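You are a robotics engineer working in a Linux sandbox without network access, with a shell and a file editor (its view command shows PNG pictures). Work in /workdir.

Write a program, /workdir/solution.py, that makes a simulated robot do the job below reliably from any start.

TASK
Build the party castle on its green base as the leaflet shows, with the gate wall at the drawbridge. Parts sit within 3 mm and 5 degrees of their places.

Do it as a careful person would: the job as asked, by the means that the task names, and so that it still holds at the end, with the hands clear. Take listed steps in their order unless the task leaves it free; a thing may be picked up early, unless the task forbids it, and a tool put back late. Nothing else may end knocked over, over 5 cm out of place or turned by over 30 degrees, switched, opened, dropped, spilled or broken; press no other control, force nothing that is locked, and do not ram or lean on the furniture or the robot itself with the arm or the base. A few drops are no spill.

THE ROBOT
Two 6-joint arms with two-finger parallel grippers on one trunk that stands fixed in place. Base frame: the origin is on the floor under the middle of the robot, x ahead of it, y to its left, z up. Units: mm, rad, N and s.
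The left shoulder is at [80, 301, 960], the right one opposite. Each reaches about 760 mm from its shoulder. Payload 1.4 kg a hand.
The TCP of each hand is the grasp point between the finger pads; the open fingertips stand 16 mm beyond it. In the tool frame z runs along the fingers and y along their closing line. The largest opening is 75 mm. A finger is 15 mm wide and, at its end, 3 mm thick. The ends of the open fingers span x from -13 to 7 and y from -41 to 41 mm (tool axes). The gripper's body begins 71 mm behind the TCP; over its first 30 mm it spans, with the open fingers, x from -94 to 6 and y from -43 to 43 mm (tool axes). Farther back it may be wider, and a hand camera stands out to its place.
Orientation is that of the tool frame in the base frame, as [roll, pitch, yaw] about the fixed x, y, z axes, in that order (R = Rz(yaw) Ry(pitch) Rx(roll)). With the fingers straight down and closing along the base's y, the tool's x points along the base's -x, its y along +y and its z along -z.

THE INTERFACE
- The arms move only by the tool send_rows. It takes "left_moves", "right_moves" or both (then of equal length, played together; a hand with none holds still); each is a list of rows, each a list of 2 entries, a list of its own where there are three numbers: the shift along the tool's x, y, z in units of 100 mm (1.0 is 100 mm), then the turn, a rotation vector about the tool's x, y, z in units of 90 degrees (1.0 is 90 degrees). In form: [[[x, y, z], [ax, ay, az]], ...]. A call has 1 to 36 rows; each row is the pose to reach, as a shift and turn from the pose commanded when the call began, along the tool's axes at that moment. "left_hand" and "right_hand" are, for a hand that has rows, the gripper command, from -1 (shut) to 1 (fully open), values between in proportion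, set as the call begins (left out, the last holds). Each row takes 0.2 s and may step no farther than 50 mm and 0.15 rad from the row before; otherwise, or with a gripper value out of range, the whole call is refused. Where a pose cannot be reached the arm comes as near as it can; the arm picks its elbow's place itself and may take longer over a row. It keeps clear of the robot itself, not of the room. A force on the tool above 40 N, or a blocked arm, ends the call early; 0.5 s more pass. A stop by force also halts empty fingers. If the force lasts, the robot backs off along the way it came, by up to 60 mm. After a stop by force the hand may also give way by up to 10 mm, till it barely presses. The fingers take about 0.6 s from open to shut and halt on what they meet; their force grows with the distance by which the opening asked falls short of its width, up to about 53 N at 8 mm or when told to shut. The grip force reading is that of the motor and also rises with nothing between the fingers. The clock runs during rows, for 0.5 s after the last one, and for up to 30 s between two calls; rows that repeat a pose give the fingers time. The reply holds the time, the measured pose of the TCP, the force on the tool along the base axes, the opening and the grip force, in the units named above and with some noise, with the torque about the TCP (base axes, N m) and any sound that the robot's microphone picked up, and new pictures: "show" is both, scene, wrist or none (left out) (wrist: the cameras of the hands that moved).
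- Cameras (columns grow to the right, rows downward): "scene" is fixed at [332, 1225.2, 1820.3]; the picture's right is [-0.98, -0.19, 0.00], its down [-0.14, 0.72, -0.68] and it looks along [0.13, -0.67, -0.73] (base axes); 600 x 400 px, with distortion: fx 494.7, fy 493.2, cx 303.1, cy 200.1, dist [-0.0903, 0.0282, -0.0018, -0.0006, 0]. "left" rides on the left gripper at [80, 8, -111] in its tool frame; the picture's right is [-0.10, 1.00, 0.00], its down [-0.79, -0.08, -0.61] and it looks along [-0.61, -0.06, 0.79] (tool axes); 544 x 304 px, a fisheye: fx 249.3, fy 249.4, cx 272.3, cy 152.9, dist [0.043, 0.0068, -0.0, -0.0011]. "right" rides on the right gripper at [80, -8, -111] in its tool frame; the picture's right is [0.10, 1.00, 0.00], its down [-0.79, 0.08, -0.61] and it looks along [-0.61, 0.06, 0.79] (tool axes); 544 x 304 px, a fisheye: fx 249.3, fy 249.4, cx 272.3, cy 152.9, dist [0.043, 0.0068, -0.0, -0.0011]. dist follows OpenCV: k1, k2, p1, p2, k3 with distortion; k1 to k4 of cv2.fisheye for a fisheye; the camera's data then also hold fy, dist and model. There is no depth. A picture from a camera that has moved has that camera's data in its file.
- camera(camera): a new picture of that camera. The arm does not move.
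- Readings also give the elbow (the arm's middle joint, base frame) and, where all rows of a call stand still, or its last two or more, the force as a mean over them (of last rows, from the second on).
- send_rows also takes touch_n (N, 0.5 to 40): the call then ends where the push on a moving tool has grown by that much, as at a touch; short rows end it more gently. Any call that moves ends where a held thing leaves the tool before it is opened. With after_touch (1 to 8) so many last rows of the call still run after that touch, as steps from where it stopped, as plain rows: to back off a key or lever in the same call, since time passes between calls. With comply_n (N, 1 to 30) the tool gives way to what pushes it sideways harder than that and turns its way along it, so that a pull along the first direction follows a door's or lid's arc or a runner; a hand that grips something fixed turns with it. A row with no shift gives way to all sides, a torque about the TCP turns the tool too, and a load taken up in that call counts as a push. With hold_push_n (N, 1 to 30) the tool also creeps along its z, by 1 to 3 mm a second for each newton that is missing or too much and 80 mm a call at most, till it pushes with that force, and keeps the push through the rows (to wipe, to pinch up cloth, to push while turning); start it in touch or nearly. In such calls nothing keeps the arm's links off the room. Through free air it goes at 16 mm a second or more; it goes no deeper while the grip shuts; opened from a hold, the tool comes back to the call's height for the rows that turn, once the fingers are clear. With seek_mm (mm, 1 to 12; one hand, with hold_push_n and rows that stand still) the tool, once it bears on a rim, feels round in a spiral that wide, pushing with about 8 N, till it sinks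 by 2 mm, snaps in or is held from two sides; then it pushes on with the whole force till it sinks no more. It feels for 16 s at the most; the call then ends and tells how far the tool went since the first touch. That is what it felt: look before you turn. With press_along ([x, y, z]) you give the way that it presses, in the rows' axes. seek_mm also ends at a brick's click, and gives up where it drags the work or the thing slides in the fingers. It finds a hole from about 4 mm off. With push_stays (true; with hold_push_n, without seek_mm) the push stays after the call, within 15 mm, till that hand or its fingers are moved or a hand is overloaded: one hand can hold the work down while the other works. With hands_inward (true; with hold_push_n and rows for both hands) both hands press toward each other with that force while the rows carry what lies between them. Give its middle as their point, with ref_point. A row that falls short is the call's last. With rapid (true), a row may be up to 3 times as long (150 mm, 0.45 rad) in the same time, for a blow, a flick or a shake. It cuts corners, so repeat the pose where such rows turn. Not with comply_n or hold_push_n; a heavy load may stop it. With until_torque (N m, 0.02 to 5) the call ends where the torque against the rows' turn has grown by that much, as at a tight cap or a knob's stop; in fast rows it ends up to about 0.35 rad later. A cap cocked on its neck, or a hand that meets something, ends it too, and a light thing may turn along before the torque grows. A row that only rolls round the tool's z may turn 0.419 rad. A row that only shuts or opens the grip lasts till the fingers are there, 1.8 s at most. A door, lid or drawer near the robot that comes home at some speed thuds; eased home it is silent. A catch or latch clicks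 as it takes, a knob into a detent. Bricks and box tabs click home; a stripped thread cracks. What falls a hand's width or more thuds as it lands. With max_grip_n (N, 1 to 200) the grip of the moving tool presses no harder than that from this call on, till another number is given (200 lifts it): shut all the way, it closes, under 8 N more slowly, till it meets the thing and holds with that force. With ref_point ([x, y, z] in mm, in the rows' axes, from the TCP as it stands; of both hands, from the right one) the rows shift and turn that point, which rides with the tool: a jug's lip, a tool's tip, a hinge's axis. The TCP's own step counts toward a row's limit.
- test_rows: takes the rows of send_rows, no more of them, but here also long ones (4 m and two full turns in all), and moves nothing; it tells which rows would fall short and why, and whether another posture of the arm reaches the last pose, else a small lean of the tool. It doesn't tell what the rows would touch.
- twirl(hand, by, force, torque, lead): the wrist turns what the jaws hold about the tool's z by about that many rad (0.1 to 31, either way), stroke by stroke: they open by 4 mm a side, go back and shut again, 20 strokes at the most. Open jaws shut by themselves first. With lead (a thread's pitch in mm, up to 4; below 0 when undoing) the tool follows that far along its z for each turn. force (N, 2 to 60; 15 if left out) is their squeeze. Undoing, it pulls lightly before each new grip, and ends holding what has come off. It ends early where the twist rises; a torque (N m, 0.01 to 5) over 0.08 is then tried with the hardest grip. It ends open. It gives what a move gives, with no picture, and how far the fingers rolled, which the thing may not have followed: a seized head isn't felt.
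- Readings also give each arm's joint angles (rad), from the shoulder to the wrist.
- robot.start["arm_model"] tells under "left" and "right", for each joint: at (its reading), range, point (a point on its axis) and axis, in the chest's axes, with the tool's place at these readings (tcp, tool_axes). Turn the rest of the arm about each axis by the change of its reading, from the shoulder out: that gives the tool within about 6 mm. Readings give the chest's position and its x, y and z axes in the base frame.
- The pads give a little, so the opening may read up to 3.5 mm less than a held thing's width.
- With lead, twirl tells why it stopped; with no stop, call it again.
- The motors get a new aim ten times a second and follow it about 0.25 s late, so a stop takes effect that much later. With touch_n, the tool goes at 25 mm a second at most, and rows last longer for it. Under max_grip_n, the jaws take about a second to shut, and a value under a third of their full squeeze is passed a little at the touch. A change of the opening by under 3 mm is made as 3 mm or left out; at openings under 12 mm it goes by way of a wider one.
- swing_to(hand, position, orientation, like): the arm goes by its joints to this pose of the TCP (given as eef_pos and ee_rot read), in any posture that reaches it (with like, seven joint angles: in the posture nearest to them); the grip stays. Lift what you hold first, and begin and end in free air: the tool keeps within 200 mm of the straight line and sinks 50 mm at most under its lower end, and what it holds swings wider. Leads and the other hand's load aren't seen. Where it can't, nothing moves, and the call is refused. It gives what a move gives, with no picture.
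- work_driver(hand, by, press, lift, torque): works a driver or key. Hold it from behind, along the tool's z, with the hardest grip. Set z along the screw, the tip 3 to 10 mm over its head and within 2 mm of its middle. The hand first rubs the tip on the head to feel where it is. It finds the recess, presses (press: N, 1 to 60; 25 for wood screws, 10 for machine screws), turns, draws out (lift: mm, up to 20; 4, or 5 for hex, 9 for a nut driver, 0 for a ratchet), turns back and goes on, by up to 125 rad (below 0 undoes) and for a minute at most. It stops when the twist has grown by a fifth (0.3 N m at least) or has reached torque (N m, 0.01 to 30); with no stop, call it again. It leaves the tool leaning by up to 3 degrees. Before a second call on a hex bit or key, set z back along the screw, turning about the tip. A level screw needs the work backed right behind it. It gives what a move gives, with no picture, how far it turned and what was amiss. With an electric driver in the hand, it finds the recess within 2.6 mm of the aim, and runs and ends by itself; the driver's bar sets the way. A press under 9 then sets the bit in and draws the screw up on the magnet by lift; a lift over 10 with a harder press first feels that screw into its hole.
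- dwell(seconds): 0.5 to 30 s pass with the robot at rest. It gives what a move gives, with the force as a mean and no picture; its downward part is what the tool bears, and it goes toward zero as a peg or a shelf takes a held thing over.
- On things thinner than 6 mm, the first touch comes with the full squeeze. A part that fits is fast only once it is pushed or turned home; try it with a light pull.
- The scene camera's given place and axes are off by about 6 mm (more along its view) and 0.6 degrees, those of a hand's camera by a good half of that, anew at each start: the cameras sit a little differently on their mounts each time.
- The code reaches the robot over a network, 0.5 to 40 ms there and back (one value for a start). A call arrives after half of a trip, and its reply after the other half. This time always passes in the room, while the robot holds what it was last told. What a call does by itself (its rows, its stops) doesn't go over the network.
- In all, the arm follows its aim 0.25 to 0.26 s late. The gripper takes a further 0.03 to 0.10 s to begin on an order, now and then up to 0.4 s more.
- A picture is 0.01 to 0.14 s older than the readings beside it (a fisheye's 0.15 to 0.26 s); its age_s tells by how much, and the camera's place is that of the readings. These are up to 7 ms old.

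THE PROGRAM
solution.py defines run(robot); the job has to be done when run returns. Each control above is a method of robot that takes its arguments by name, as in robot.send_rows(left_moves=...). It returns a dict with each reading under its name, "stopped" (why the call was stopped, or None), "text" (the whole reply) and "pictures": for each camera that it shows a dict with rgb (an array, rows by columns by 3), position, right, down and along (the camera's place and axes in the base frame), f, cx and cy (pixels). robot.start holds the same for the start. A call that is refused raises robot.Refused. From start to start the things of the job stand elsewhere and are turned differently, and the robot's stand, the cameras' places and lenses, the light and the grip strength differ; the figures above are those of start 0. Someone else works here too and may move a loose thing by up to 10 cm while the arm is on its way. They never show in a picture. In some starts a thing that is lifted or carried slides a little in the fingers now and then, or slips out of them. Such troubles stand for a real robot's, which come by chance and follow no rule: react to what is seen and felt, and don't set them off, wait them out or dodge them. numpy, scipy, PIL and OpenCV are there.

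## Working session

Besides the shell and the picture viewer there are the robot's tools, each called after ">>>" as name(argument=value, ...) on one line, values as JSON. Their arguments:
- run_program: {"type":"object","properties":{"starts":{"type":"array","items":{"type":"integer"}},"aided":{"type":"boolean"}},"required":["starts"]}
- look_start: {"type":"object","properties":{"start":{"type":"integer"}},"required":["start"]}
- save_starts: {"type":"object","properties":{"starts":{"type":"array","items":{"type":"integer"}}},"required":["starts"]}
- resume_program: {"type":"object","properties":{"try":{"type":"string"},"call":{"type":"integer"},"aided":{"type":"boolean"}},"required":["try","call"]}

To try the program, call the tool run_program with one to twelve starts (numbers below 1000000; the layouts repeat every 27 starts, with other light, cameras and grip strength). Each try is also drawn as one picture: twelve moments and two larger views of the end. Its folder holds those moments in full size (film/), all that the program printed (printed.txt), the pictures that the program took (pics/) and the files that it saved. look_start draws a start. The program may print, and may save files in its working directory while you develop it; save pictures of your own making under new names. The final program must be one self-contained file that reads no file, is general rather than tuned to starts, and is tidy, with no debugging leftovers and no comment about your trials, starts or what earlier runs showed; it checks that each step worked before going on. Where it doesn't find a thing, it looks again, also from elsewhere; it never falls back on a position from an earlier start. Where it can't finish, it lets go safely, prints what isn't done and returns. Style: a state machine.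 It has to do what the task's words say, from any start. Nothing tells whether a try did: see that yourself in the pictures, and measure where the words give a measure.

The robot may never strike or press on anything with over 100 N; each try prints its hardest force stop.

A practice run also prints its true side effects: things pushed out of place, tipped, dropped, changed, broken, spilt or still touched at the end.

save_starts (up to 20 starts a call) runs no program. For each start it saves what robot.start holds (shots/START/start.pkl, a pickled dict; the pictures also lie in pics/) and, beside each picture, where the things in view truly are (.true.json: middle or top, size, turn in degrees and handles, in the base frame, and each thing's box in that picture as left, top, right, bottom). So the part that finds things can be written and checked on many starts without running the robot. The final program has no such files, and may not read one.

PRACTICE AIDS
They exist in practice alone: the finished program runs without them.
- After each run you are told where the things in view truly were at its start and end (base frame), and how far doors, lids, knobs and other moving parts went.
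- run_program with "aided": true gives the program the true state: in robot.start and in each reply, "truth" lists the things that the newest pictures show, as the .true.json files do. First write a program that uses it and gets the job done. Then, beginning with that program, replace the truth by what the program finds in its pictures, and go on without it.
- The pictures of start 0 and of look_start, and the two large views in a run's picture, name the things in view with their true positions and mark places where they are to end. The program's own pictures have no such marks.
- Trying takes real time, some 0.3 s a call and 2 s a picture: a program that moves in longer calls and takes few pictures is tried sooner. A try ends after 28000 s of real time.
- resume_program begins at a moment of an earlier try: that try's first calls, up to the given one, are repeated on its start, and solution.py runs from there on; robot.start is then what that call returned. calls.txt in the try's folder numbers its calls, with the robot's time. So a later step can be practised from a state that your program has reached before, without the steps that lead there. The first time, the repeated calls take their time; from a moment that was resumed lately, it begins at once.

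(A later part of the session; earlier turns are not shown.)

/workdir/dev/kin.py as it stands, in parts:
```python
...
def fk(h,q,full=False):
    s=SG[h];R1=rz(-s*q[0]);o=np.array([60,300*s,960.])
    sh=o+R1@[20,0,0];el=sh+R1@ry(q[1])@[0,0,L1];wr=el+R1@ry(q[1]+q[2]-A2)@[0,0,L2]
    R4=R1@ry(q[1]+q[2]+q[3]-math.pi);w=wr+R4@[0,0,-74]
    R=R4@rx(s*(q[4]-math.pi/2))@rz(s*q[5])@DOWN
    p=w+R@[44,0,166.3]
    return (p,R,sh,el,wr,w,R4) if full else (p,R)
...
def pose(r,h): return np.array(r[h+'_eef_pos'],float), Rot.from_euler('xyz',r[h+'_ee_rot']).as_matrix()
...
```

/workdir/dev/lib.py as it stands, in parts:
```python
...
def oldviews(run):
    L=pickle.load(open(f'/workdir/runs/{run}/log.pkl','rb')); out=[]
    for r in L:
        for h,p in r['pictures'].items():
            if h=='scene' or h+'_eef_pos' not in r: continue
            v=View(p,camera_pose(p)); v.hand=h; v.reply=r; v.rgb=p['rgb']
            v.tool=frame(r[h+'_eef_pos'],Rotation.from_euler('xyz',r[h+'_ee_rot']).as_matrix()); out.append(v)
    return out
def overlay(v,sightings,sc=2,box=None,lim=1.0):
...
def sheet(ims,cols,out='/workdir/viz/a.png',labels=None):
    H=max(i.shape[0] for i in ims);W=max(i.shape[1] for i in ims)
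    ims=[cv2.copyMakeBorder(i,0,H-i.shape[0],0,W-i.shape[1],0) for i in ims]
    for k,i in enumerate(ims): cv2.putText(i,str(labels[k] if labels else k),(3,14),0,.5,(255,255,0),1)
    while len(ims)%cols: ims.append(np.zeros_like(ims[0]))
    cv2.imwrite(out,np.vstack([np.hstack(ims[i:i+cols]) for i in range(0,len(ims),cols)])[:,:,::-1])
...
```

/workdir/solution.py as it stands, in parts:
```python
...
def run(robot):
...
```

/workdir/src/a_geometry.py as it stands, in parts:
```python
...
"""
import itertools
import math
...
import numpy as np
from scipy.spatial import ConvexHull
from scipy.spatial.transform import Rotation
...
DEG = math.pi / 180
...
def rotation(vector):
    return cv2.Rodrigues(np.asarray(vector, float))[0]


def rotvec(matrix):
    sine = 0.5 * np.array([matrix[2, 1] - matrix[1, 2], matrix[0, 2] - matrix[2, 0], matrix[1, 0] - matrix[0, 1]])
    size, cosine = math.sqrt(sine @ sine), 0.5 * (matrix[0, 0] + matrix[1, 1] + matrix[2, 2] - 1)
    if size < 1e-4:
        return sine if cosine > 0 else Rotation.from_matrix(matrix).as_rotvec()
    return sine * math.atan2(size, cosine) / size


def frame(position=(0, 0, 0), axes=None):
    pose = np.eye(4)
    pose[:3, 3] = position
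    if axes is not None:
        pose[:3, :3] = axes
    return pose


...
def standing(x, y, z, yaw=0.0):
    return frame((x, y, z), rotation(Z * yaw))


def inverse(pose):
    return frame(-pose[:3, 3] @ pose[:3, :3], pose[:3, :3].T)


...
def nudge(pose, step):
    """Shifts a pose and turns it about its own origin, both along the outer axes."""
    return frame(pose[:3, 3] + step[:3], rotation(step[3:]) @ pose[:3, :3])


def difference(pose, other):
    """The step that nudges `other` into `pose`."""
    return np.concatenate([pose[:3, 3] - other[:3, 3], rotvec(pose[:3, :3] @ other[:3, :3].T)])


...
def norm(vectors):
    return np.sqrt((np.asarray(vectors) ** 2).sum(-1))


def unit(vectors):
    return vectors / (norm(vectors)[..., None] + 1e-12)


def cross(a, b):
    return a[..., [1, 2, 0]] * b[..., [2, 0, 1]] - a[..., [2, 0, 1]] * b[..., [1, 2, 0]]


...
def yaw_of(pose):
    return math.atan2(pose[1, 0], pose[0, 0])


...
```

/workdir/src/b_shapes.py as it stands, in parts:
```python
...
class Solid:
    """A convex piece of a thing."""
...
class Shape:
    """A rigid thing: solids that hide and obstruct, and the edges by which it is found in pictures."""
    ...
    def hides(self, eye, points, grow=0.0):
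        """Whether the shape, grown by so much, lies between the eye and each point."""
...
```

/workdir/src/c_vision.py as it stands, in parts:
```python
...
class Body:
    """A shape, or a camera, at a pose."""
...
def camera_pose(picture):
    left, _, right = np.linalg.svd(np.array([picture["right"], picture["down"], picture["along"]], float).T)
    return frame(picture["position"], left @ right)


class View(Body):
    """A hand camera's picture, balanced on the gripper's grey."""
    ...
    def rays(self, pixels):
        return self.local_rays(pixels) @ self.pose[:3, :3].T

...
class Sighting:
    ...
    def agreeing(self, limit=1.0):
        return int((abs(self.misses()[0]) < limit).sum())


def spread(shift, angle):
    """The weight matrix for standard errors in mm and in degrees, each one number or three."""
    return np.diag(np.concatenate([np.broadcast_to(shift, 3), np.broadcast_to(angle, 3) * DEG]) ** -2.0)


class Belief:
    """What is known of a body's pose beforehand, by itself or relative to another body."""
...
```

View /workdir/viz/a.png

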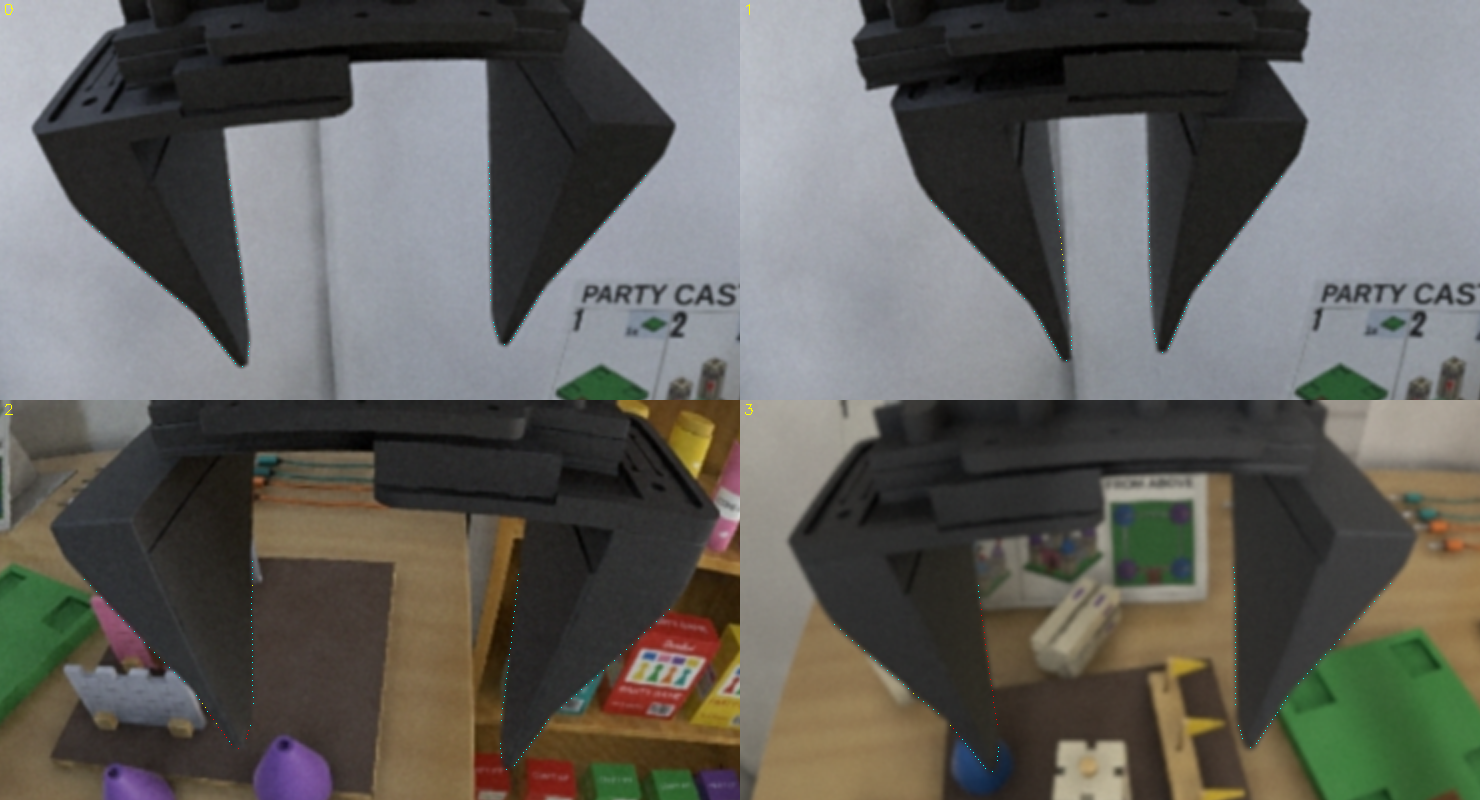

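```bash
cd /workdir
cat > src/d_arm.py <<'E'


# ---------------------------------------------------------------- the arms' build

SIDES = {"left": 1, "right": -1}
SHOULDER_OUT, UPPER_ARM, FOREARM, ELBOW_BEND, WRIST_DROP = 20.0, 264.0, math.hypot(245, 60), math.atan2(60, 245), 74.0
WRIST_TO_TCP = np.array([44.0, 0.0, 166.3])
LOWEST = np.array([-2.583, -1.536, 0.035, -1.536, 0.035, -2.059])
HIGHEST = np.array([3.019, 2.059, 3.054, 1.536, 3.107, 2.059])
DOWN = np.diag([-1.0, 1.0, -1.0])
FULL_OPENING = 75.0


def turns(axis, angles):
    """Rotation matrices about a base axis (0, 1 or 2), one for each angle."""
    i, j = (axis + 1) % 3, (axis + 2) % 3
    matrices = np.zeros(np.shape(angles) + (3, 3))
    matrices[..., axis, axis] = 1
    matrices[..., i, i] = matrices[..., j, j] = np.cos(angles)
    matrices[..., j, i] = np.sin(angles)
    matrices[..., i, j] = -np.sin(angles)
    return matrices


def tool_axes(heading, tilt):
    """Fingers leaning out from straight down by `tilt`, toward `heading`."""
    return turns(2, heading) @ turns(1, -np.asarray(tilt)) @ DOWN


def hub(sign):
    return np.array([60.0, 300.0 * sign, 960.0])


def links(sign, joints):
    """The tool's pose and the places of shoulder, elbow, wrist pitch and wrist roll, for one or many postures."""
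    q = np.moveaxis(np.asarray(joints, float), -1, 0)
    swing = turns(2, -sign * q[0])
    pitched = swing @ turns(1, q[1] + q[2] + q[3] - math.pi)
    shoulder = hub(sign) + SHOULDER_OUT * swing[..., 0]
    elbow = shoulder + UPPER_ARM * (swing @ turns(1, q[1]))[..., 2]
    pitch = elbow + FOREARM * (swing @ turns(1, q[1] + q[2] - ELBOW_BEND))[..., 2]
    roll = pitch - WRIST_DROP * pitched[..., 2]
    tool = np.zeros(q.shape[1:] + (4, 4))
    tool[..., :3, :3] = pitched @ turns(0, sign * (q[4] - math.pi / 2)) @ turns(2, sign * q[5]) @ DOWN
    tool[..., :3, 3] = roll + tool[..., :3, :3] @ WRIST_TO_TCP
    tool[..., 3, 3] = 1
    return tool, np.stack([shoulder, elbow, pitch, roll], -2)


def forward(sign, joints):
    return links(sign, joints)[0]


def backward(sign, tool):
    """The joint angles for one or many tool poses; NaN where the arm is too short."""
    axes = tool[..., :3, :3]
    roll = tool[..., :3, 3] - axes @ WRIST_TO_TCP - hub(sign)
    swing = np.arctan2(roll[..., 1], roll[..., 0])
    local = turns(2, -swing) @ axes @ DOWN
    pitch = np.arctan2(local[..., 0, 2], local[..., 2, 2])
    out = np.hypot(roll[..., 0], roll[..., 1]) - SHOULDER_OUT + WRIST_DROP * np.sin(pitch)
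    up = roll[..., 2] + WRIST_DROP * np.cos(pitch)
    cosine = (out * out + up * up - UPPER_ARM ** 2 - FOREARM ** 2) / (2 * UPPER_ARM * FOREARM)
    bend = np.where(abs(cosine) < 1, np.arccos(np.clip(cosine, -1, 1)), np.nan)
    shoulder = np.arctan2(out, up) - np.arctan2(FOREARM * np.sin(bend), UPPER_ARM + FOREARM * np.cos(bend))
    elbow = bend + ELBOW_BEND
    return np.stack([-sign * swing, shoulder, elbow, pitch + math.pi - shoulder - elbow,
                     sign * np.arcsin(np.clip(-local[..., 1, 2], -1, 1)) + math.pi / 2,
                     sign * np.arctan2(local[..., 1, 0], local[..., 1, 1])], -1)


def leeway(joints):
    """How far postures are from joint limits, a straight elbow and a locked wrist, in rad; negative if out of reach."""
    lowest = LOWEST + [0, 0, ELBOW_BEND + 0.15, 0, 0.2, 0]
    highest = HIGHEST - [0, 0, 0, 0, 0.2, 0]
    return np.nan_to_num(np.minimum(joints - lowest, highest - joints).min(-1), nan=-1.0)


def weight_torques(sign, joints):
    """Roughly the torque that the arm's own weight puts on each joint, in N m."""
    tool, places = links(sign, joints)
    shoulder, elbow, pitch, roll = np.moveaxis(places, -2, 0)
    fingers, level = tool[..., :3, 2], turns(2, -sign * np.asarray(joints)[..., 0])[..., 1]
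    masses = [(1.2, (shoulder + elbow) / 2), (0.8, (elbow + pitch) / 2), (0.45, (pitch + roll) / 2),
              (1.1, roll + 58 * fingers)]
    hinges = [(shoulder, level), (elbow, level), (pitch, level), (roll, sign * cross(level, unit(pitch - roll)))]
    torques = [sum(-9.81e-3 * mass * cross(axis, middle - place)[..., 2] for mass, middle in masses[i:])
               for i, (place, axis) in enumerate(hinges)]
    return np.stack([0 * torques[0], *torques, 0 * torques[0]], -1)


def finger_solids(sign, opening):
    """One finger, from sections at its depths: (z, far edge's x, pad's recess, thickness)."""
    sections = [(16, -6, 0, 2.7), (-11.2, -29.8, 0.6, 7.5), (-40, -55, 2.1, 19.3), (-51, -65, 2.5, 23.9),
                (-72, -94, 2.5, 24.5)]
    rings = [[(x, sign * (opening / 2 + y), z) for x, y in ((6.1, recess), (6.1, thick), (far, recess), (far, recess + 1))]
             for z, far, recess, thick in sections]
    base = [(x, sign * (opening / 2 + y), z) for x in (6.1, -48) for y in (2.5, 24) for z in (-54, -72)]
    return [Solid(rings[0] + rings[1], "black"), Solid(rings[1] + rings[2] + rings[3], "black"),
            Solid(rings[3] + rings[4] + base)]


@functools.lru_cache(maxsize=None)
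def hand_shape(opening):
    """The gripper in its tool frame, open by so many (whole) mm."""
    rails = box((-94, 6), (-43, 43), (-101, -73))
    rack = box((-10, 6), (-opening / 2 - 4, opening / 2 + 4), (-76, -62))
    return Shape([*finger_solids(1, opening), *finger_solids(-1, opening), rails, rack], spacing=2.0)
E
sed -i 's/^import itertools/import functools\nimport itertools/' src/a_geometry.py
cat > dev/t2.py <<'E'
from lib import *
import kin
for h in SIDES:
    q=np.array([.3,.8,1.,.9,1.2,.4]);p,R=kin.fk(h,q);T=forward(SIDES[h],q);print(abs(T-frame(p,R)).max(),backward(SIDES[h],T),weight_torques(SIDES[h],q))
V=oldviews('008_start3');ims=[]
for i in (0,2,3,8):
    v=V[i];v.pose=inverse(v.tool)@v.pose;g=v.pose;hand=Body(np.eye(4),hand_shape(round(v.reply[v.hand+'_grip_width'])))
    S,C=fit([v],[hand],[Belief(v,spread(3,.35))],reaches=(12,8,4,2,1.5));print(difference(v.pose,g),S[0].agreeing(),len(S[0].points))
    uv=np.stack(np.meshgrid(np.arange(544),np.arange(304)),-1).reshape(-1,2);m=hand.hides(v.pose[:3,3],v.pose[:3,3]+v.rays(uv)*400,2).reshape(304,544)
    v.image[m]+=[50,0,0];ims.append(overlay(v,S,2)[:400,160:900])
sheet(ims,2)
E
cd dev; python3 t2.py
```

```text
0.0 [0.3 0.8 1.  0.9 1.2 0.4] [ 0.   10.97  5.49  0.66  0.21  0.  ]
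0.0 [0.3 0.8 1.  0.9 1.2 0.4] [ 0.   10.97  5.49  0.66  0.21  0.  ]
[-1.18 -3.87  2.96 -0.    0.01  0.  ] 138 138
[-1.44 -4.08  3.2  -0.    0.01 -0.  ] 128 141
[ 3.51 -4.16 -2.75 -0.01  0.01 -0.  ] 98 128
[ 1.18 -4.13  1.06 -0.01  0.01  0.  ] 138 138
```

View /workdir/viz/a.png

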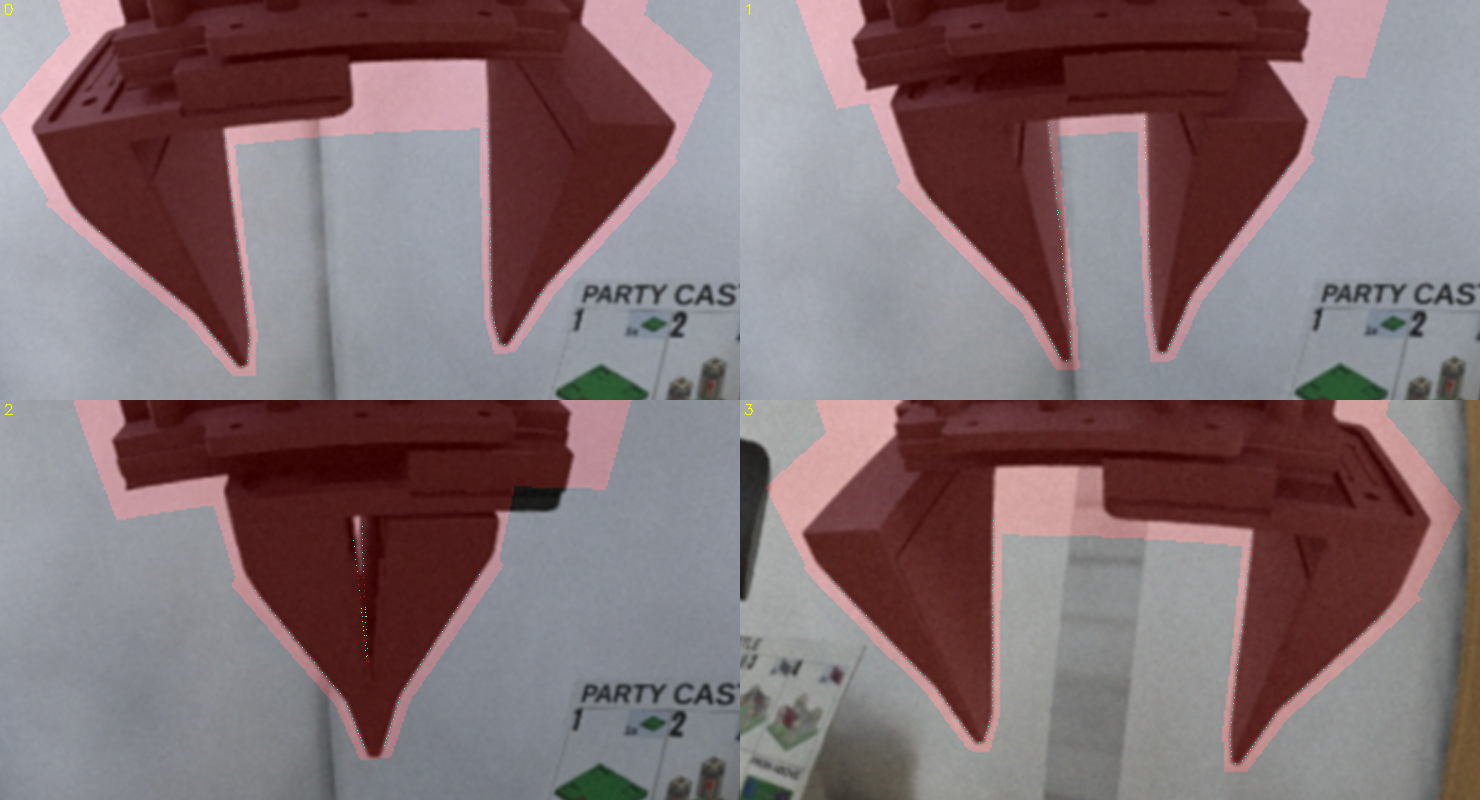

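```bash
cd /workdir; sed -i 's/rack = box((-10, 6), (-opening \/ 2 - 4, opening \/ 2 + 4), (-76, -62))/rack = box((-10, 6), (-41, 41), (-76, -62))/' src/d_arm.py
sed -i 's/^from scipy.spatial import ConvexHull/from scipy.optimize import least_squares\nfrom scipy.spatial import ConvexHull/' src/a_geometry.py
cat > src/e_calibration.py <<'E'


# ---------------------------------------------------------------- calibration

TABLE = 730.0
BASE_TOP = TABLE + BASE_HEIGHT
PLAY = np.array([3.3, 0, 0, 0, 2.8, 2.2]) * 1e-3  # backlash of the joints that carry no weight
GIVE = np.array([0, 0.085, 0.06, 0.06, 0.06, 0.06])  # share of a motor's strain that its gear takes up
SAG = np.array([0, 1.0, 1.0, 3.0, 3.0, 0]) * 1e-3  # rad for each N m


class Calibration:
    """How an arm's true joint angles differ from its readings, and where its camera sits on the hand."""

    SPREAD = np.array([0.05] * 6 + [1e-3, 1.5e-3, 6e-3, 6e-3] + [0.6] * 3 + [0.004] * 3)

    def __init__(self, sign, mount):
        self.sign, self.measured_mount = sign, mount
        self.set(np.zeros(len(self.SPREAD)))

    def set(self, values):
        self.values = values
        self.offsets, self.sag = values[:6], SAG + np.concatenate([[0], values[6:10], [0]])
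        self.mount = nudge(self.measured_mount, values[10:])

    def bias(self, joints):
        return self.offsets + self.sag * weight_torques(self.sign, joints)

    def true_joints(self, read, strain):
        """`strain` is how far each motor's aim lies beyond its reading."""
        return read + self.bias(read) - PLAY * np.tanh(strain / 0.004) - GIVE * strain

    def camera(self, read, strain):
        return forward(self.sign, self.true_joints(read, strain)) @ self.mount


Fix = collections.namedtuple("Fix", "calibration read strain from_base root_weight")


def base_fix(calibration, view, base, covariance):
    """What a picture tells of the camera's place over the base."""
    weight = np.linalg.inv(covariance + np.linalg.inv(spread(0.35, 0.08)))
    return Fix(calibration, view.read, view.strain, inverse(base.pose) @ view.pose, np.linalg.cholesky(weight).T)


def calibrate(calibrations, fixes, base):
    """Finds the arms' errors and the base's place that agree best with all the fixes; returns the misses."""
    size = len(Calibration.SPREAD)
    start = base.pose

    def misses(values):
        base.pose = standing(start[0, 3] + values[0], start[1, 3] + values[1], BASE_TOP, yaw_of(start) + values[2] / 100)
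        rows = []
        for calibration, scaled in zip(calibrations, values[3:].reshape(-1, size)):
            calibration.set(scaled * Calibration.SPREAD)
            own = [fix for fix in fixes if fix.calibration is calibration]
            if own:
                cameras = calibration.camera(np.array([fix.read for fix in own]), np.array([fix.strain for fix in own]))
                rows += [fix.root_weight @ difference(camera, base.pose @ fix.from_base) for fix, camera in zip(own, cameras)]
        return np.concatenate(rows + [values[3:], values[:3] / 100])

    first = np.concatenate([np.zeros(3)] + [calibration.values / Calibration.SPREAD for calibration in calibrations])
    return misses(least_squares(misses, first, loss="soft_l1", f_scale=2.0, max_nfev=8, x_scale="jac").x)[:6 * len(fixes)]
E
sed -i 's/^import functools/import collections\nimport functools/' src/a_geometry.py
cat >> dev/lib.py <<'E'
def oldcal(run,base,idx=None,verbose=True):
    V=oldviews(run);cal={};fixes=[]
    for h,s in SIDES.items():
        U=[v for v in V if v.hand==h];g=inverse(U[0].tool)@U[0].pose
        d=pickle.load(open(f"/workdir/shots/{run.split('start')[1]}/start.pkl",'rb'))
        v0=View(d['pictures'][h],g);hand=Body(np.eye(4),hand_shape(75))
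        fit([v0],[hand],[Belief(v0,spread(3,.35))],reaches=(12,8,4,2,1.5));cal[h]=Calibration(s,v0.pose)
        for v in U:
            v.read=backward(s,v.pose@inverse(g));v.strain=np.clip(backward(s,frame(*v.reply['cmd'][h]))-v.read,-.03,.03);v.cal=cal[h]
    def place(v):
        v.pose=v.cal.camera(v.read,v.strain);v.screens=[Body(v.pose@inverse(v.cal.mount),hand_shape(round(max(0,v.reply[v.hand+'_grip_width']))))]
    for it in range(2):
        fixes=[]
        for v in V:
            place(v);S,C=fit([v],[base],[Belief(v,spread(15,4))],reaches=(25,15,8,4,2,1.5) if it==0 else (8,4,2,1.5))
            if S[0].agreeing()>150 and S[0].agreeing()>.75*len(S[0].points): fixes.append(base_fix(v.cal,v,base,C[v]))
        t=time.process_time();m=calibrate(list(cal.values()),fixes,base)
        if verbose: print(len(fixes),'rms',m.std(),base.pose[:3,3],yaw_of(base.pose)/DEG,time.process_time()-t)
    for v in V: place(v)
    if verbose:
        for c in cal.values(): print(c.offsets*1000,c.sag*1000,c.values[10:13],c.values[13:]*1000)
        E=np.array([difference(f.calibration.camera(f.read,f.strain),base.pose@f.from_base) for f in fixes]);print(E.std(0)*[1,1,1,57,57,57])
    return V,cal
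E
cat > dev/t3.py <<'E'
from lib import *
oldcal('005_start0',Body(standing(500,100,748,-90*DEG),SHAPES['base']))
oldcal('009_start7',Body(standing(489,43,748,-130*DEG),SHAPES['base']))
E
cd dev; python3 t3.py
```

```text
25 rms 2.2938236906488862 [489.37  99.56 748.  ] -89.76036895850692 0.26893476299999985
26 rms 1.5799671853935122 [486.69 100.26 748.  ] -89.88954019325448 0.27703621599999995
[-15.45  -9.88   0.77  53.73 -30.47 -20.54] [ 0.    1.51 -0.17  6.03  4.15  0.  ] [2.33 0.43 0.42] [  5.79 -11.68  -1.53]
[-17.59 -19.37   6.58  32.89 -32.73  -3.79] [ 0.    1.65  1.95 14.78  2.29  0.  ] [ 1.62  0.22 -0.66] [-3.39 -8.98 -1.55]
[0.95 1.36 1.01 0.27 0.19 0.18]
10 rms 1.5349376190332353 [487.81  46.44 748.  ] -129.25616197464953 0.2210387909999998
11 rms 1.0778477910343887 [488.28  49.24 748.  ] -129.00830051938954 0.16656463700000002
[-13.22  -3.75   0.32  28.18   1.5  -47.25] [ 0.    0.96 -0.79  3.22 -2.9   0.  ] [0.29 0.04 0.14] [ 0.39 -5.65  0.16]
[ 17.28 -20.04   2.13 -14.35  -7.45 -51.36] [ 0.    0.91  1.16 -1.12  3.    0.  ] [ 0.35 -0.11 -0.09] [-1.78 -1.56  0.24]
[0.55 0.51 0.43 0.13 0.11 0.15]
```

```bash
cd /workdir/dev; cat > t4.py <<'E'
from lib import *
base=Body(standing(500,100,748,-90*DEG),SHAPES['base'])
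V,cal=oldcal('005_start0',base,verbose=False)
base.pose=standing(500,100,748,-90*DEG);U=[]
for i,v in enumerate(V):
    S,C=fit([v],[base],[Belief(v,spread(15,4))],reaches=(25,15,8,4,2,1.5))
    if S[0].agreeing()>150 and S[0].agreeing()>.75*len(S[0].points): v.fix=base_fix(v.cal,v,base,C[v]);v.i=i;U.append(v)
for h in SIDES:
  W=[v for v in U if v.hand==h];c=cal[h];s=SIDES[h]
  rd=np.array([v.read for v in W]);st=np.array([v.strain for v in W]);tq=weight_torques(s,rd)
  for name,act in [('off',[0]),('off+sag',[0,2]),('+mount',[0,1,2]),('+lash',[0,1,2,3]),('+origin',[0,1,2,3,4])]:
    def f(x):
        y=x.reshape(5,6)*np.isin(np.arange(5),act)[:,None]
        q=rd+(y[0]+y[2]*tq+y[3]*np.tanh(st/.004))/1000-PLAY*np.tanh(st/.004)-GIVE*st
        T=forward(s,q)@nudge(c.measured_mount,y[1]*[1,1,1,.001,.001,.001])
        O=frame(hub(s)+y[4,:3],rotation(y[4,3:]/1000))@frame(-hub(s));T=O@T
        f.E=np.array([difference(t,v.pose) for t,v in zip(T,W)])
        return np.concatenate([v.fix.root_weight@e for v,e in zip(W,f.E)]+[(y/np.array([[50]*6,[5,5,5,50,50,50],[10]*6,[5]*6,[5,5,5,20,20,20]])).ravel()])
    r=least_squares(f,np.zeros(30),loss='soft_l1',f_scale=2);f(r.x)
    print(h,name,'rms %.2f'%r.fun[:-30].std(),(f.E**2).mean(0)**.5*[1,1,1,57,57,57]);print(r.x.reshape(5,6)[act])
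E
python3 t4.py
```

```text
left off rms 3.90 [2.71 3.11 1.96 0.41 0.35 0.15]
[[-25.93  38.52 -56.99  66.32 -38.27 -30.64]]
left off+sag rms 3.75 [2.45 3.13 2.02 0.44 0.33 0.15]
[[-25.76  36.94 -36.93  62.75 -38.14 -30.46]
 [ -0.     0.19  -4.24  11.56   2.3    0.  ]]
left +mount rms 3.53 [2.33 3.27 1.97 0.35 0.35 0.14]
[[-24.16  53.99 -34.    67.37 -32.48 -21.93]
 [  0.99   1.22  -2.33   5.12  -6.73   7.12]
 [  0.    -0.37  -6.78   9.6   13.13   0.  ]]
left +lash rms 3.13 [2.33 3.01 1.86 0.33 0.33 0.13]
[[-23.71  56.09 -40.99  63.73 -35.56 -21.71]
 [  0.99   1.17  -2.35   3.56  -3.06   7.57]
 [  0.    -0.81  -4.83   8.63  32.5   -0.  ]
 [ -1.53   0.5    1.6    1.09   5.58  -1.09]]
left +origin rms 1.21 [1.18 1.25 2.13 0.15 0.33 0.09]
[[ -8.9    9.52   2.06  58.88 -35.44 -14.15]
 [  2.23   1.17   0.36   4.49 -10.57   1.14]
 [ -0.     1.01  -1.69   6.85   2.83  -0.  ]
 [ -0.9    0.45   0.3   -0.35   1.38  -0.06]
 [ 13.22   1.62  -2.28   0.96 -16.89   1.42]]
right off rms 3.35 [1.41 2.66 0.92 0.28 0.41 0.25]
[[-24.94  30.09 -41.52  48.94 -37.34  -7.43]]
right off+sag rms 2.84 [1.42 2.5  0.95 0.16 0.36 0.24]
[[-26.03  16.57 -23.07  47.   -35.88  -9.29]
 [ -0.     1.54  -4.18  17.91  -2.55   0.  ]]
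right +mount rms 2.29 [2.   2.11 0.91 0.11 0.14 0.21]
[[-25.58  39.85 -45.53  49.16 -31.52  -6.71]
 [  0.04  -0.19  -3.43  -4.88  -9.91  -4.37]
 [  0.     0.21  -0.07  14.7   -1.23   0.  ]]
right +lash rms 2.04 [2.08 1.75 0.47 0.08 0.1  0.19]
[[ -26.07   56.49 -107.85   52.86  -27.51   -4.47]
 [   0.55    0.1    -3.03  -10.17  -10.52   -6.29]
 [  -0.     -1.75   12.92   -0.7     0.81    0.  ]
 [  -1.59    0.21    0.74   -4.69    3.22   -0.27]]
right +origin rms 0.54 [0.56 0.25 0.46 0.04 0.06 0.09]
[[-14.05   1.9  -15.97  45.95 -36.95  -1.02]
 [  1.41  -0.17  -1.69  -6.51 -10.74  -0.28]
 [  0.     0.19   5.31  -0.12   0.21  -0.  ]
 [  1.06   0.44   0.95  -2.88   1.41   2.4 ]
 [ 12.44  -0.52  -4.26  -4.41 -13.92  -2.23]]
```

```bash
cd /workdir; df -h . | tail -1; cat > src/f_driver.py <<'E'


# ---------------------------------------------------------------- driving an arm

DRAG = np.array([9.5, 26.0, 17.0, 17.0, 17.0, 15.0]) * 1e-3  # how far a moving joint trails its aim
DROOP = np.array([0.0, 3.0, 4.0, 0.0, 0.0, 0.0]) * 1e-3  # how far it hangs beyond its aim in the mean
ROW_LIMIT, ROW_SHIFT, ROW_TURN = 36, 48.0, 0.14


class Stopped(Exception):
    """A move ended early, at a force or because the held part left the fingers."""


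class Arm:
    """One arm with its gripper and camera. Postures are true joint angles unless they are named `read` or `aim`."""

    def __init__(self, robot, side):
        self.robot, self.side, self.sign = robot, side, SIDES[side]
        self.note(robot.start)
        self.aim = self.read
        self.given_mount = inverse(forward(self.sign, self.read)) @ camera_pose(robot.start["pictures"][side])
        self.calibration = Calibration(self.sign, self.given_mount)
        self.way = np.zeros(6)  # which way each joint moved last

    def note(self, reply):
        self.reply = reply
        axes = Rotation.from_euler("xyz", reply[self.side + "_ee_rot"]).as_matrix()
        self.read = backward(self.sign, frame(reply[self.side + "_eef_pos"], axes))
        self.opening = min(max(reply[self.side + "_grip_width"], 0.0), FULL_OPENING)

    @property
    def strain(self):
        return np.clip(self.aim - self.read, -2 * DRAG, 2 * DRAG)

    @property
    def joints(self):
        return self.calibration.true_joints(self.read, self.strain)

    @property
    def tool(self):
        return forward(self.sign, self.joints)

    def synchronise(self):
        """Makes the pose that the robot is commanded to known, by commanding the one it stands at."""
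        tool = forward(self.sign, self.read)
        self.aim = self.read
        self.note(self.robot.swing_to(hand=self.side, position=tool[:3, 3].tolist(),
                                      orientation=Rotation.from_matrix(tool[:3, :3]).as_euler("xyz").tolist()))

    def send(self, aims, opening=None, **options):
        """Plays motor aims as rows, filling in more where a step is too long."""
        filled, last = [], self.aim
        for aim in aims:
            step = difference(forward(self.sign, aim), forward(self.sign, last))
            count = math.ceil(max(1.0, 1.04 * norm(step[:3]) / ROW_SHIFT, 1.04 * norm(step[3:]) / ROW_TURN))
            filled += [last + (aim - last) * (k + 1) / count for k in range(count)]
            last = aim
        if opening is not None:
            options[self.side + "_hand"] = float(np.clip(2 * opening / FULL_OPENING - 1, -1, 1))
        for first in range(0, len(filled), ROW_LIMIT):
            batch = np.array(filled[first:first + ROW_LIMIT])
            steps = inverse(forward(self.sign, self.aim)) @ forward(self.sign, batch)
            rows = [[(step[:3, 3] / 100).tolist(), (rotvec(step[:3, :3]) / (math.pi / 2)).tolist()] for step in steps]
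            self.note(self.robot.send_rows(**{self.side + "_moves": rows}, **options))
            self.aim = batch[-1]
            if self.reply["stopped"]:
                self.aim = self.read
                raise Stopped(self.reply["stopped"])

    def aim_for(self, joints, way=0.0):
        """The motor aims that bring the joints to these angles when they come moving in this way (-1 to 1 each)."""
        return joints - self.calibration.bias(joints) - DROOP + DRAG * way

    def follow(self, postures, pace=40.0, settle=2, **options):
        """Goes through postures at about `pace` mm a row, easing in and out and leading each joint by its drag."""
        path = np.array([self.joints, *postures])
        fine = np.vstack([np.linspace(a, b, 8, endpoint=False) for a, b in zip(path, path[1:])] + [path[-1]])
        tools = forward(self.sign, fine)
        angles = np.arccos(np.clip(((tools[1:, :3, :3] * tools[:-1, :3, :3]).sum((1, 2)) - 1) / 2, -1, 1))
        lengths = np.concatenate([[0], np.cumsum(np.maximum(norm(np.diff(tools[:, :3, 3], axis=0)), 340 * angles) + 1e-9)])
        count = math.ceil(lengths[-1] / pace + 1.01)
        speeds = np.minimum(1, 0.4 * np.minimum(np.arange(count) + 1.5, np.arange(count, 0, -1)))
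        reached = np.cumsum(speeds) / speeds.sum() * lengths[-1]
        rows = np.stack([np.interp(reached, lengths, angle) for angle in fine.T], -1)
        ways = np.clip(np.diff(rows, axis=0, prepend=path[:1]) / 6e-4, -1, 1)
        self.way = ways[-1]
        aims = list(self.aim_for(rows, ways))
        self.send(aims + aims[-1:] * settle + [self.aim_for(rows[-1], 0.6 * self.way)], **options)

    def grip(self, opening, rows=4, **options):
        self.send([self.aim] * rows, opening, **options)

    def look(self):
        picture = self.robot.camera(camera=self.side)["pictures"][self.side]
        return self.view(picture)

    def view(self, picture):
        self.read = backward(self.sign, camera_pose(picture) @ inverse(self.given_mount))
        view = View(picture, self.calibration.camera(self.read, self.strain))
        view.arm, view.read, view.strain, view.opening = self, self.read, self.strain, self.opening
        return view
E
cat > dev/rec.py <<'E'


# dev only
import pickle, time
np.set_printoptions(precision=2, suppress=True, linewidth=200)
class Recorder:
    def __init__(s, robot):
        s.robot=robot; s.Refused=robot.Refused; s.start=robot.start; s.log=[('start',{},s.strip(robot.start))]; s.notes=[]
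    def strip(s,r):
        r=dict(r); r['pictures']={k:{a:b for a,b in p.items() if a!='rgb'} for k,p in r.get('pictures',{}).items()}; return r
    def __getattr__(s,name):
        def call(**kw):
            try: r=getattr(s.robot,name)(**kw)
            except s.Refused as e:
                s.log.append((name,kw,{'refused':str(e)})); raise
            s.log.append((name,kw,s.strip(r))); return r
        return call
    def save(s): pickle.dump((s.log,s.notes),open('log.pkl','wb'))
E
cat > dev/build.sh <<'E'
#!/bin/sh
# build.sh [dev main file]
cd /workdir
if [ -n "$1" ]; then cat src/[a-y]_*.py dev/rec.py "$1" > solution.py; else cat src/[a-z]_*.py > solution.py; fi
python3 -m py_compile solution.py
E
chmod +x dev/build.sh
cat > dev/m_cal.py <<'E'


def run(robot):
    rec=Recorder(robot); rng=np.random.default_rng(1)
    b=[t for t in robot.start['truth'] if t['name']=='castle base'][0]; c=np.array(b['centre'])+[0,0,9]
    try:
        for side in SIDES:
            arm=Arm(rec,side); arm.synchronise(); home=arm.joints; n=0
            while n<26:
                tilt=rng.uniform(-15,55)*DEG; head=rng.uniform(-110,110)*DEG
                R=tool_axes(head,tilt)@rotation(X*rng.uniform(-.4,.4))
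                cam=frame(axes=R)@arm.given_mount
                ray=cam[:3,:3]@unit(np.array([rng.uniform(-.7,.7),rng.uniform(-.4,0),1]))
                T=frame(c-ray*rng.uniform(170,380)-cam[:3,3],R); q=backward(arm.sign,T)
                if leeway(q)<.1 or T[2,3]<(890 if T[1,3]>170 else 850) or (T@arm.given_mount)[2,3]<900 or arm.sign*T[1,3]<-80 or T[0,3]<230: continue
                P=forward(arm.sign,np.linspace(arm.joints,q,12))
                if (P[:,2,3]<np.where(P[:,1,3]>170,885,845)).any(): continue
                n+=1; q0=arm.joints
                arm.follow([q]); v=arm.look()
                rec.notes.append(dict(side=side,read=v.read,strain=v.strain,want=q,frm=q0,way=arm.way,aim=arm.aim,mount=arm.given_mount,base=b))
            arm.follow([home])
    finally: rec.save()
E
dev/build.sh dev/m_cal.py
```

```text
/dev/vda        252G  1.7G   80G   3% /
```

>>> run_program(starts=[0,3,7,35], aided=true)

```text
start 0: the program ran to its end; ended at 190 s after 108 calls; force stops 0; side effects: none; picture: runs/010_start0/film.png
truly, at the start (base frame, mm): castle base middle [500.0, 100.0, 739.0], turned -90.0 degrees; castle tower middle [474.0, 573.0, 785.0], turned 91.0 degrees; castle wall middle [511.0, -155.0, 770.0], turned -90.0 degrees; tower roof middle [436.0, 648.0, 757.0], turned 170.0 degrees; castle flag middle [387.0, 313.0, 769.0], turned -90.0 degrees; castle tower middle [490.0, 486.0, 794.0], turned 140.0 degrees; castle wall middle [387.0, -155.0, 770.0], turned -90.0 degrees; tower roof middle [402.0, -300.0, 766.0], turned -147.0 degrees; castle flag middle [449.0, 313.0, 769.0], turned -90.0 degrees; castle tower middle [513.0, 633.0, 752.0], turned 13.0 degrees; castle wall middle [573.0, -155.0, 770.0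], turned -90.0 degrees; tower roof middle [680.0, -348.0, 757.0], turned -140.0 degrees; castle flag middle [511.0, 313.0, 769.0], turned -90.0 degrees; castle tower middle [604.0, 404.0, 794.0], turned -18.0 degrees; gate wall middle [449.0, -155.0, 778.0], turned -90.0 degrees; tower roof middle [327.0, 205.0, 757.0], turned -148.0 degrees
truly, at the end (base frame, mm): castle base middle [500.0, 100.0, 739.0], turned -90.0 degrees; castle tower middle [474.0, 573.0, 785.0], turned 91.0 degrees; castle wall middle [511.0, -155.0, 770.0], turned -90.0 degrees; tower roof middle [436.0, 648.0, 757.0], turned 170.0 degrees; castle flag middle [387.0, 313.0, 769.0], turned -90.0 degrees; castle tower middle [490.0, 486.0, 794.0], turned 140.0 degrees; castle wall middle [387.0, -155.0, 770.0], turned -90.0 degrees; tower roof middle [402.0, -300.0, 766.0], turned -147.0 degrees; castle flag middle [449.0, 313.0, 769.0], turned -90.0 degrees; castle tower middle [513.0, 633.0, 752.0], turned 13.0 degrees; castle wall middle [573.0, -155.0, 770.0], turned -90.0 degrees; tower roof middle [680.0, -348.0, 757.0], turned -140.0 degrees; castle flag middle [511.0, 313.0, 769.0], turned -90.0 degrees; castle tower middle [604.0, 404.0, 794.0], turned -18.0 degrees; gate wall middle [449.0, -155.0, 778.0], turned -90.0 degrees; tower roof middle [327.0, 205.0, 757.0], turned -148.0 degrees

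start 3: the program ran to its end; ended at 183 s after 108 calls; force stops 0; side effects: none; picture: runs/010_start3/film.png
truly, at the start (base frame, mm): castle base middle [426.0, 105.0, 739.0], turned -8.0 degrees; castle tower middle [458.0, 508.0, 794.0], turned 86.0 degrees; castle wall middle [459.0, -173.0, 770.0], turned -93.0 degrees; tower roof middle [335.0, 500.0, 766.0], turned -90.0 degrees; castle flag middle [337.0, 313.0, 769.0], turned -90.0 degrees; castle tower middle [483.0, 413.0, 794.0], turned -44.0 degrees; castle wall middle [336.0, -168.0, 770.0], turned -93.0 degrees; tower roof middle [337.0, -278.0, 766.0], turned 167.0 degrees; castle flag middle [399.0, 313.0, 769.0], turned -90.0 degrees; castle tower middle [569.0, 500.0, 794.0], turned -76.0 degrees; castle wall middle [521.0, -176.0, 770.0], turned -93.0 degrees; tower roof middle [434.0, -336.0, 766.0], turned -11.0 degrees; castle flag middle [461.0, 313.0, 769.0], turned -90.0 degrees; castle tower middle [369.0, 650.0, 785.0], turned 77.0 degrees; gate wall middle [398.0, -171.0, 778.0], turned -93.0 degrees; tower roof middle [274.0, 338.0, 763.0], turned 165.0 degrees
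truly, at the end (base frame, mm): castle base middle [426.0, 105.0, 739.0], turned -8.0 degrees; castle tower middle [458.0, 508.0, 794.0], turned 86.0 degrees; castle wall middle [459.0, -173.0, 770.0], turned -93.0 degrees; tower roof middle [335.0, 500.0, 766.0], turned -90.0 degrees; castle flag middle [337.0, 313.0, 769.0], turned -90.0 degrees; castle tower middle [483.0, 413.0, 794.0], turned -44.0 degrees; castle wall middle [336.0, -168.0, 770.0], turned -93.0 degrees; tower roof middle [337.0, -278.0, 766.0], turned 167.0 degrees; castle flag middle [399.0, 313.0, 769.0], turned -90.0 degrees; castle tower middle [569.0, 500.0, 794.0], turned -76.0 degrees; castle wall middle [521.0, -176.0, 770.0], turned -93.0 degrees; tower roof middle [434.0, -336.0, 766.0], turned -11.0 degrees; castle flag middle [461.0, 313.0, 769.0], turned -90.0 degrees; castle tower middle [369.0, 650.0, 785.0], turned 77.0 degrees; gate wall middle [398.0, -171.0, 778.0], turned -93.0 degrees; tower roof middle [274.0, 338.0, 763.0], turned 165.0 degrees

start 7: the program ran to its end; ended at 184 s after 108 calls; force stops 0; side effects: none; picture: runs/010_start7/film.png
truly, at the start (base frame, mm): castle base middle [489.0, 43.0, 739.0], turned -130.0 degrees; castle tower middle [569.0, 388.0, 794.0], turned -88.0 degrees; castle wall middle [522.0, -220.0, 770.0], turned -95.0 degrees; tower roof middle [590.0, 589.0, 757.0], turned -94.0 degrees; castle flag middle [387.0, 263.0, 769.0], turned -90.0 degrees; castle tower middle [485.0, 365.0, 794.0], turned -94.0 degrees; castle wall middle [399.0, -209.0, 770.0], turned -95.0 degrees; tower roof middle [420.0, -346.0, 766.0], turned -95.0 degrees; castle flag middle [449.0, 263.0, 769.0], turned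 -90.0 degrees; castle tower middle [456.0, 602.0, 785.0], turned 8.0 degrees; castle wall middle [584.0, -225.0, 770.0], turned -95.0 degrees; tower roof middle [530.0, -389.0, 766.0], turned -68.0 degrees; castle flag middle [511.0, 263.0, 769.0], turned -90.0 degrees; castle tower middle [678.0, 523.0, 785.0], turned -163.0 degrees; gate wall middle [461.0, -214.0, 778.0], turned -95.0 degrees; tower roof middle [325.0, 339.0, 763.0], turned -145.0 degrees
truly, at the end (base frame, mm): castle base middle [489.0, 43.0, 739.0], turned -130.0 degrees; castle tower middle [569.0, 388.0, 794.0], turned -88.0 degrees; castle wall middle [522.0, -220.0, 770.0], turned -95.0 degrees; tower roof middle [590.0, 589.0, 757.0], turned -94.0 degrees; castle flag middle [387.0, 263.0, 769.0], turned -90.0 degrees; castle tower middle [485.0, 365.0, 794.0], turned -94.0 degrees; castle wall middle [399.0, -209.0, 770.0], turned -95.0 degrees; tower roof middle [420.0, -346.0, 766.0], turned -95.0 degrees; castle flag middle [449.0, 263.0, 769.0], turned -90.0 degrees; castle tower middle [456.0, 602.0, 785.0], turned 8.0 degrees; castle wall middle [584.0, -225.0, 770.0], turned -95.0 degrees; tower roof middle [530.0, -389.0, 766.0], turned -68.0 degrees; castle flag middle [511.0, 263.0, 769.0], turned -90.0 degrees; castle tower middle [678.0, 523.0, 785.0], turned -163.0 degrees; gate wall middle [461.0, -214.0, 778.0], turned -95.0 degrees; tower roof middle [325.0, 339.0, 763.0], turned -145.0 degrees

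start 35: the program ran to its end; ended at 185 s after 108 calls; force stops 0; side effects: none; picture: runs/010_start35/film.png
truly, at the start (base frame, mm): castle base middle [394.0, 15.0, 739.0], turned -82.0 degrees; castle tower middle [577.0, 301.0, 752.0], turned 53.0 degrees; castle wall middle [410.0, -242.0, 770.0], turned -96.0 degrees; tower roof middle [429.0, 404.0, 766.0], turned 95.0 degrees; castle flag middle [287.0, 213.0, 769.0], turned -90.0 degrees; castle tower middle [360.0, 302.0, 794.0], turned -99.0 degrees; castle wall middle [287.0, -229.0, 770.0], turned -96.0 degrees; tower roof middle [219.0, -251.0, 762.0], turned -89.0 degrees; castle flag middle [349.0, 213.0, 769.0], turned -90.0 degrees; castle tower middle [310.0, 495.0, 785.0], turned 56.0 degrees; castle wall middle [472.0, -248.0, 770.0], turned -96.0 degrees; tower roof middle [456.0, -435.0, 766.0], turned 120.0 degrees; castle flag middle [411.0, 213.0, 769.0], turned -90.0 degrees; castle tower middle [544.0, 483.0, 785.0], turned 94.0 degrees; gate wall middle [348.0, -236.0, 778.0], turned -96.0 degrees; tower roof middle [285.0, 315.0, 766.0], turned -90.0 degrees
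truly, at the end (base frame, mm): castle base middle [394.0, 15.0, 739.0], turned -82.0 degrees; castle tower middle [577.0, 301.0, 752.0], turned 53.0 degrees; castle wall middle [410.0, -242.0, 770.0], turned -96.0 degrees; tower roof middle [429.0, 404.0, 766.0], turned 95.0 degrees; castle flag middle [287.0, 213.0, 769.0], turned -90.0 degrees; castle tower middle [360.0, 302.0, 794.0], turned -99.0 degrees; castle wall middle [287.0, -229.0, 770.0], turned -96.0 degrees; tower roof middle [219.0, -251.0, 762.0], turned -89.0 degrees; castle flag middle [349.0, 213.0, 769.0], turned -90.0 degrees; castle tower middle [310.0, 495.0, 785.0], turned 56.0 degrees; castle wall middle [472.0, -248.0, 770.0], turned -96.0 degrees; tower roof middle [456.0, -435.0, 766.0], turned 120.0 degrees; castle flag middle [411.0, 213.0, 769.0], turned -90.0 degrees; castle tower middle [544.0, 483.0, 785.0], turned 94.0 degrees; gate wall middle [348.0, -236.0, 778.0], turned -96.0 degrees; tower roof middle [285.0, 315.0, 766.0], turned -90.0 degrees
```

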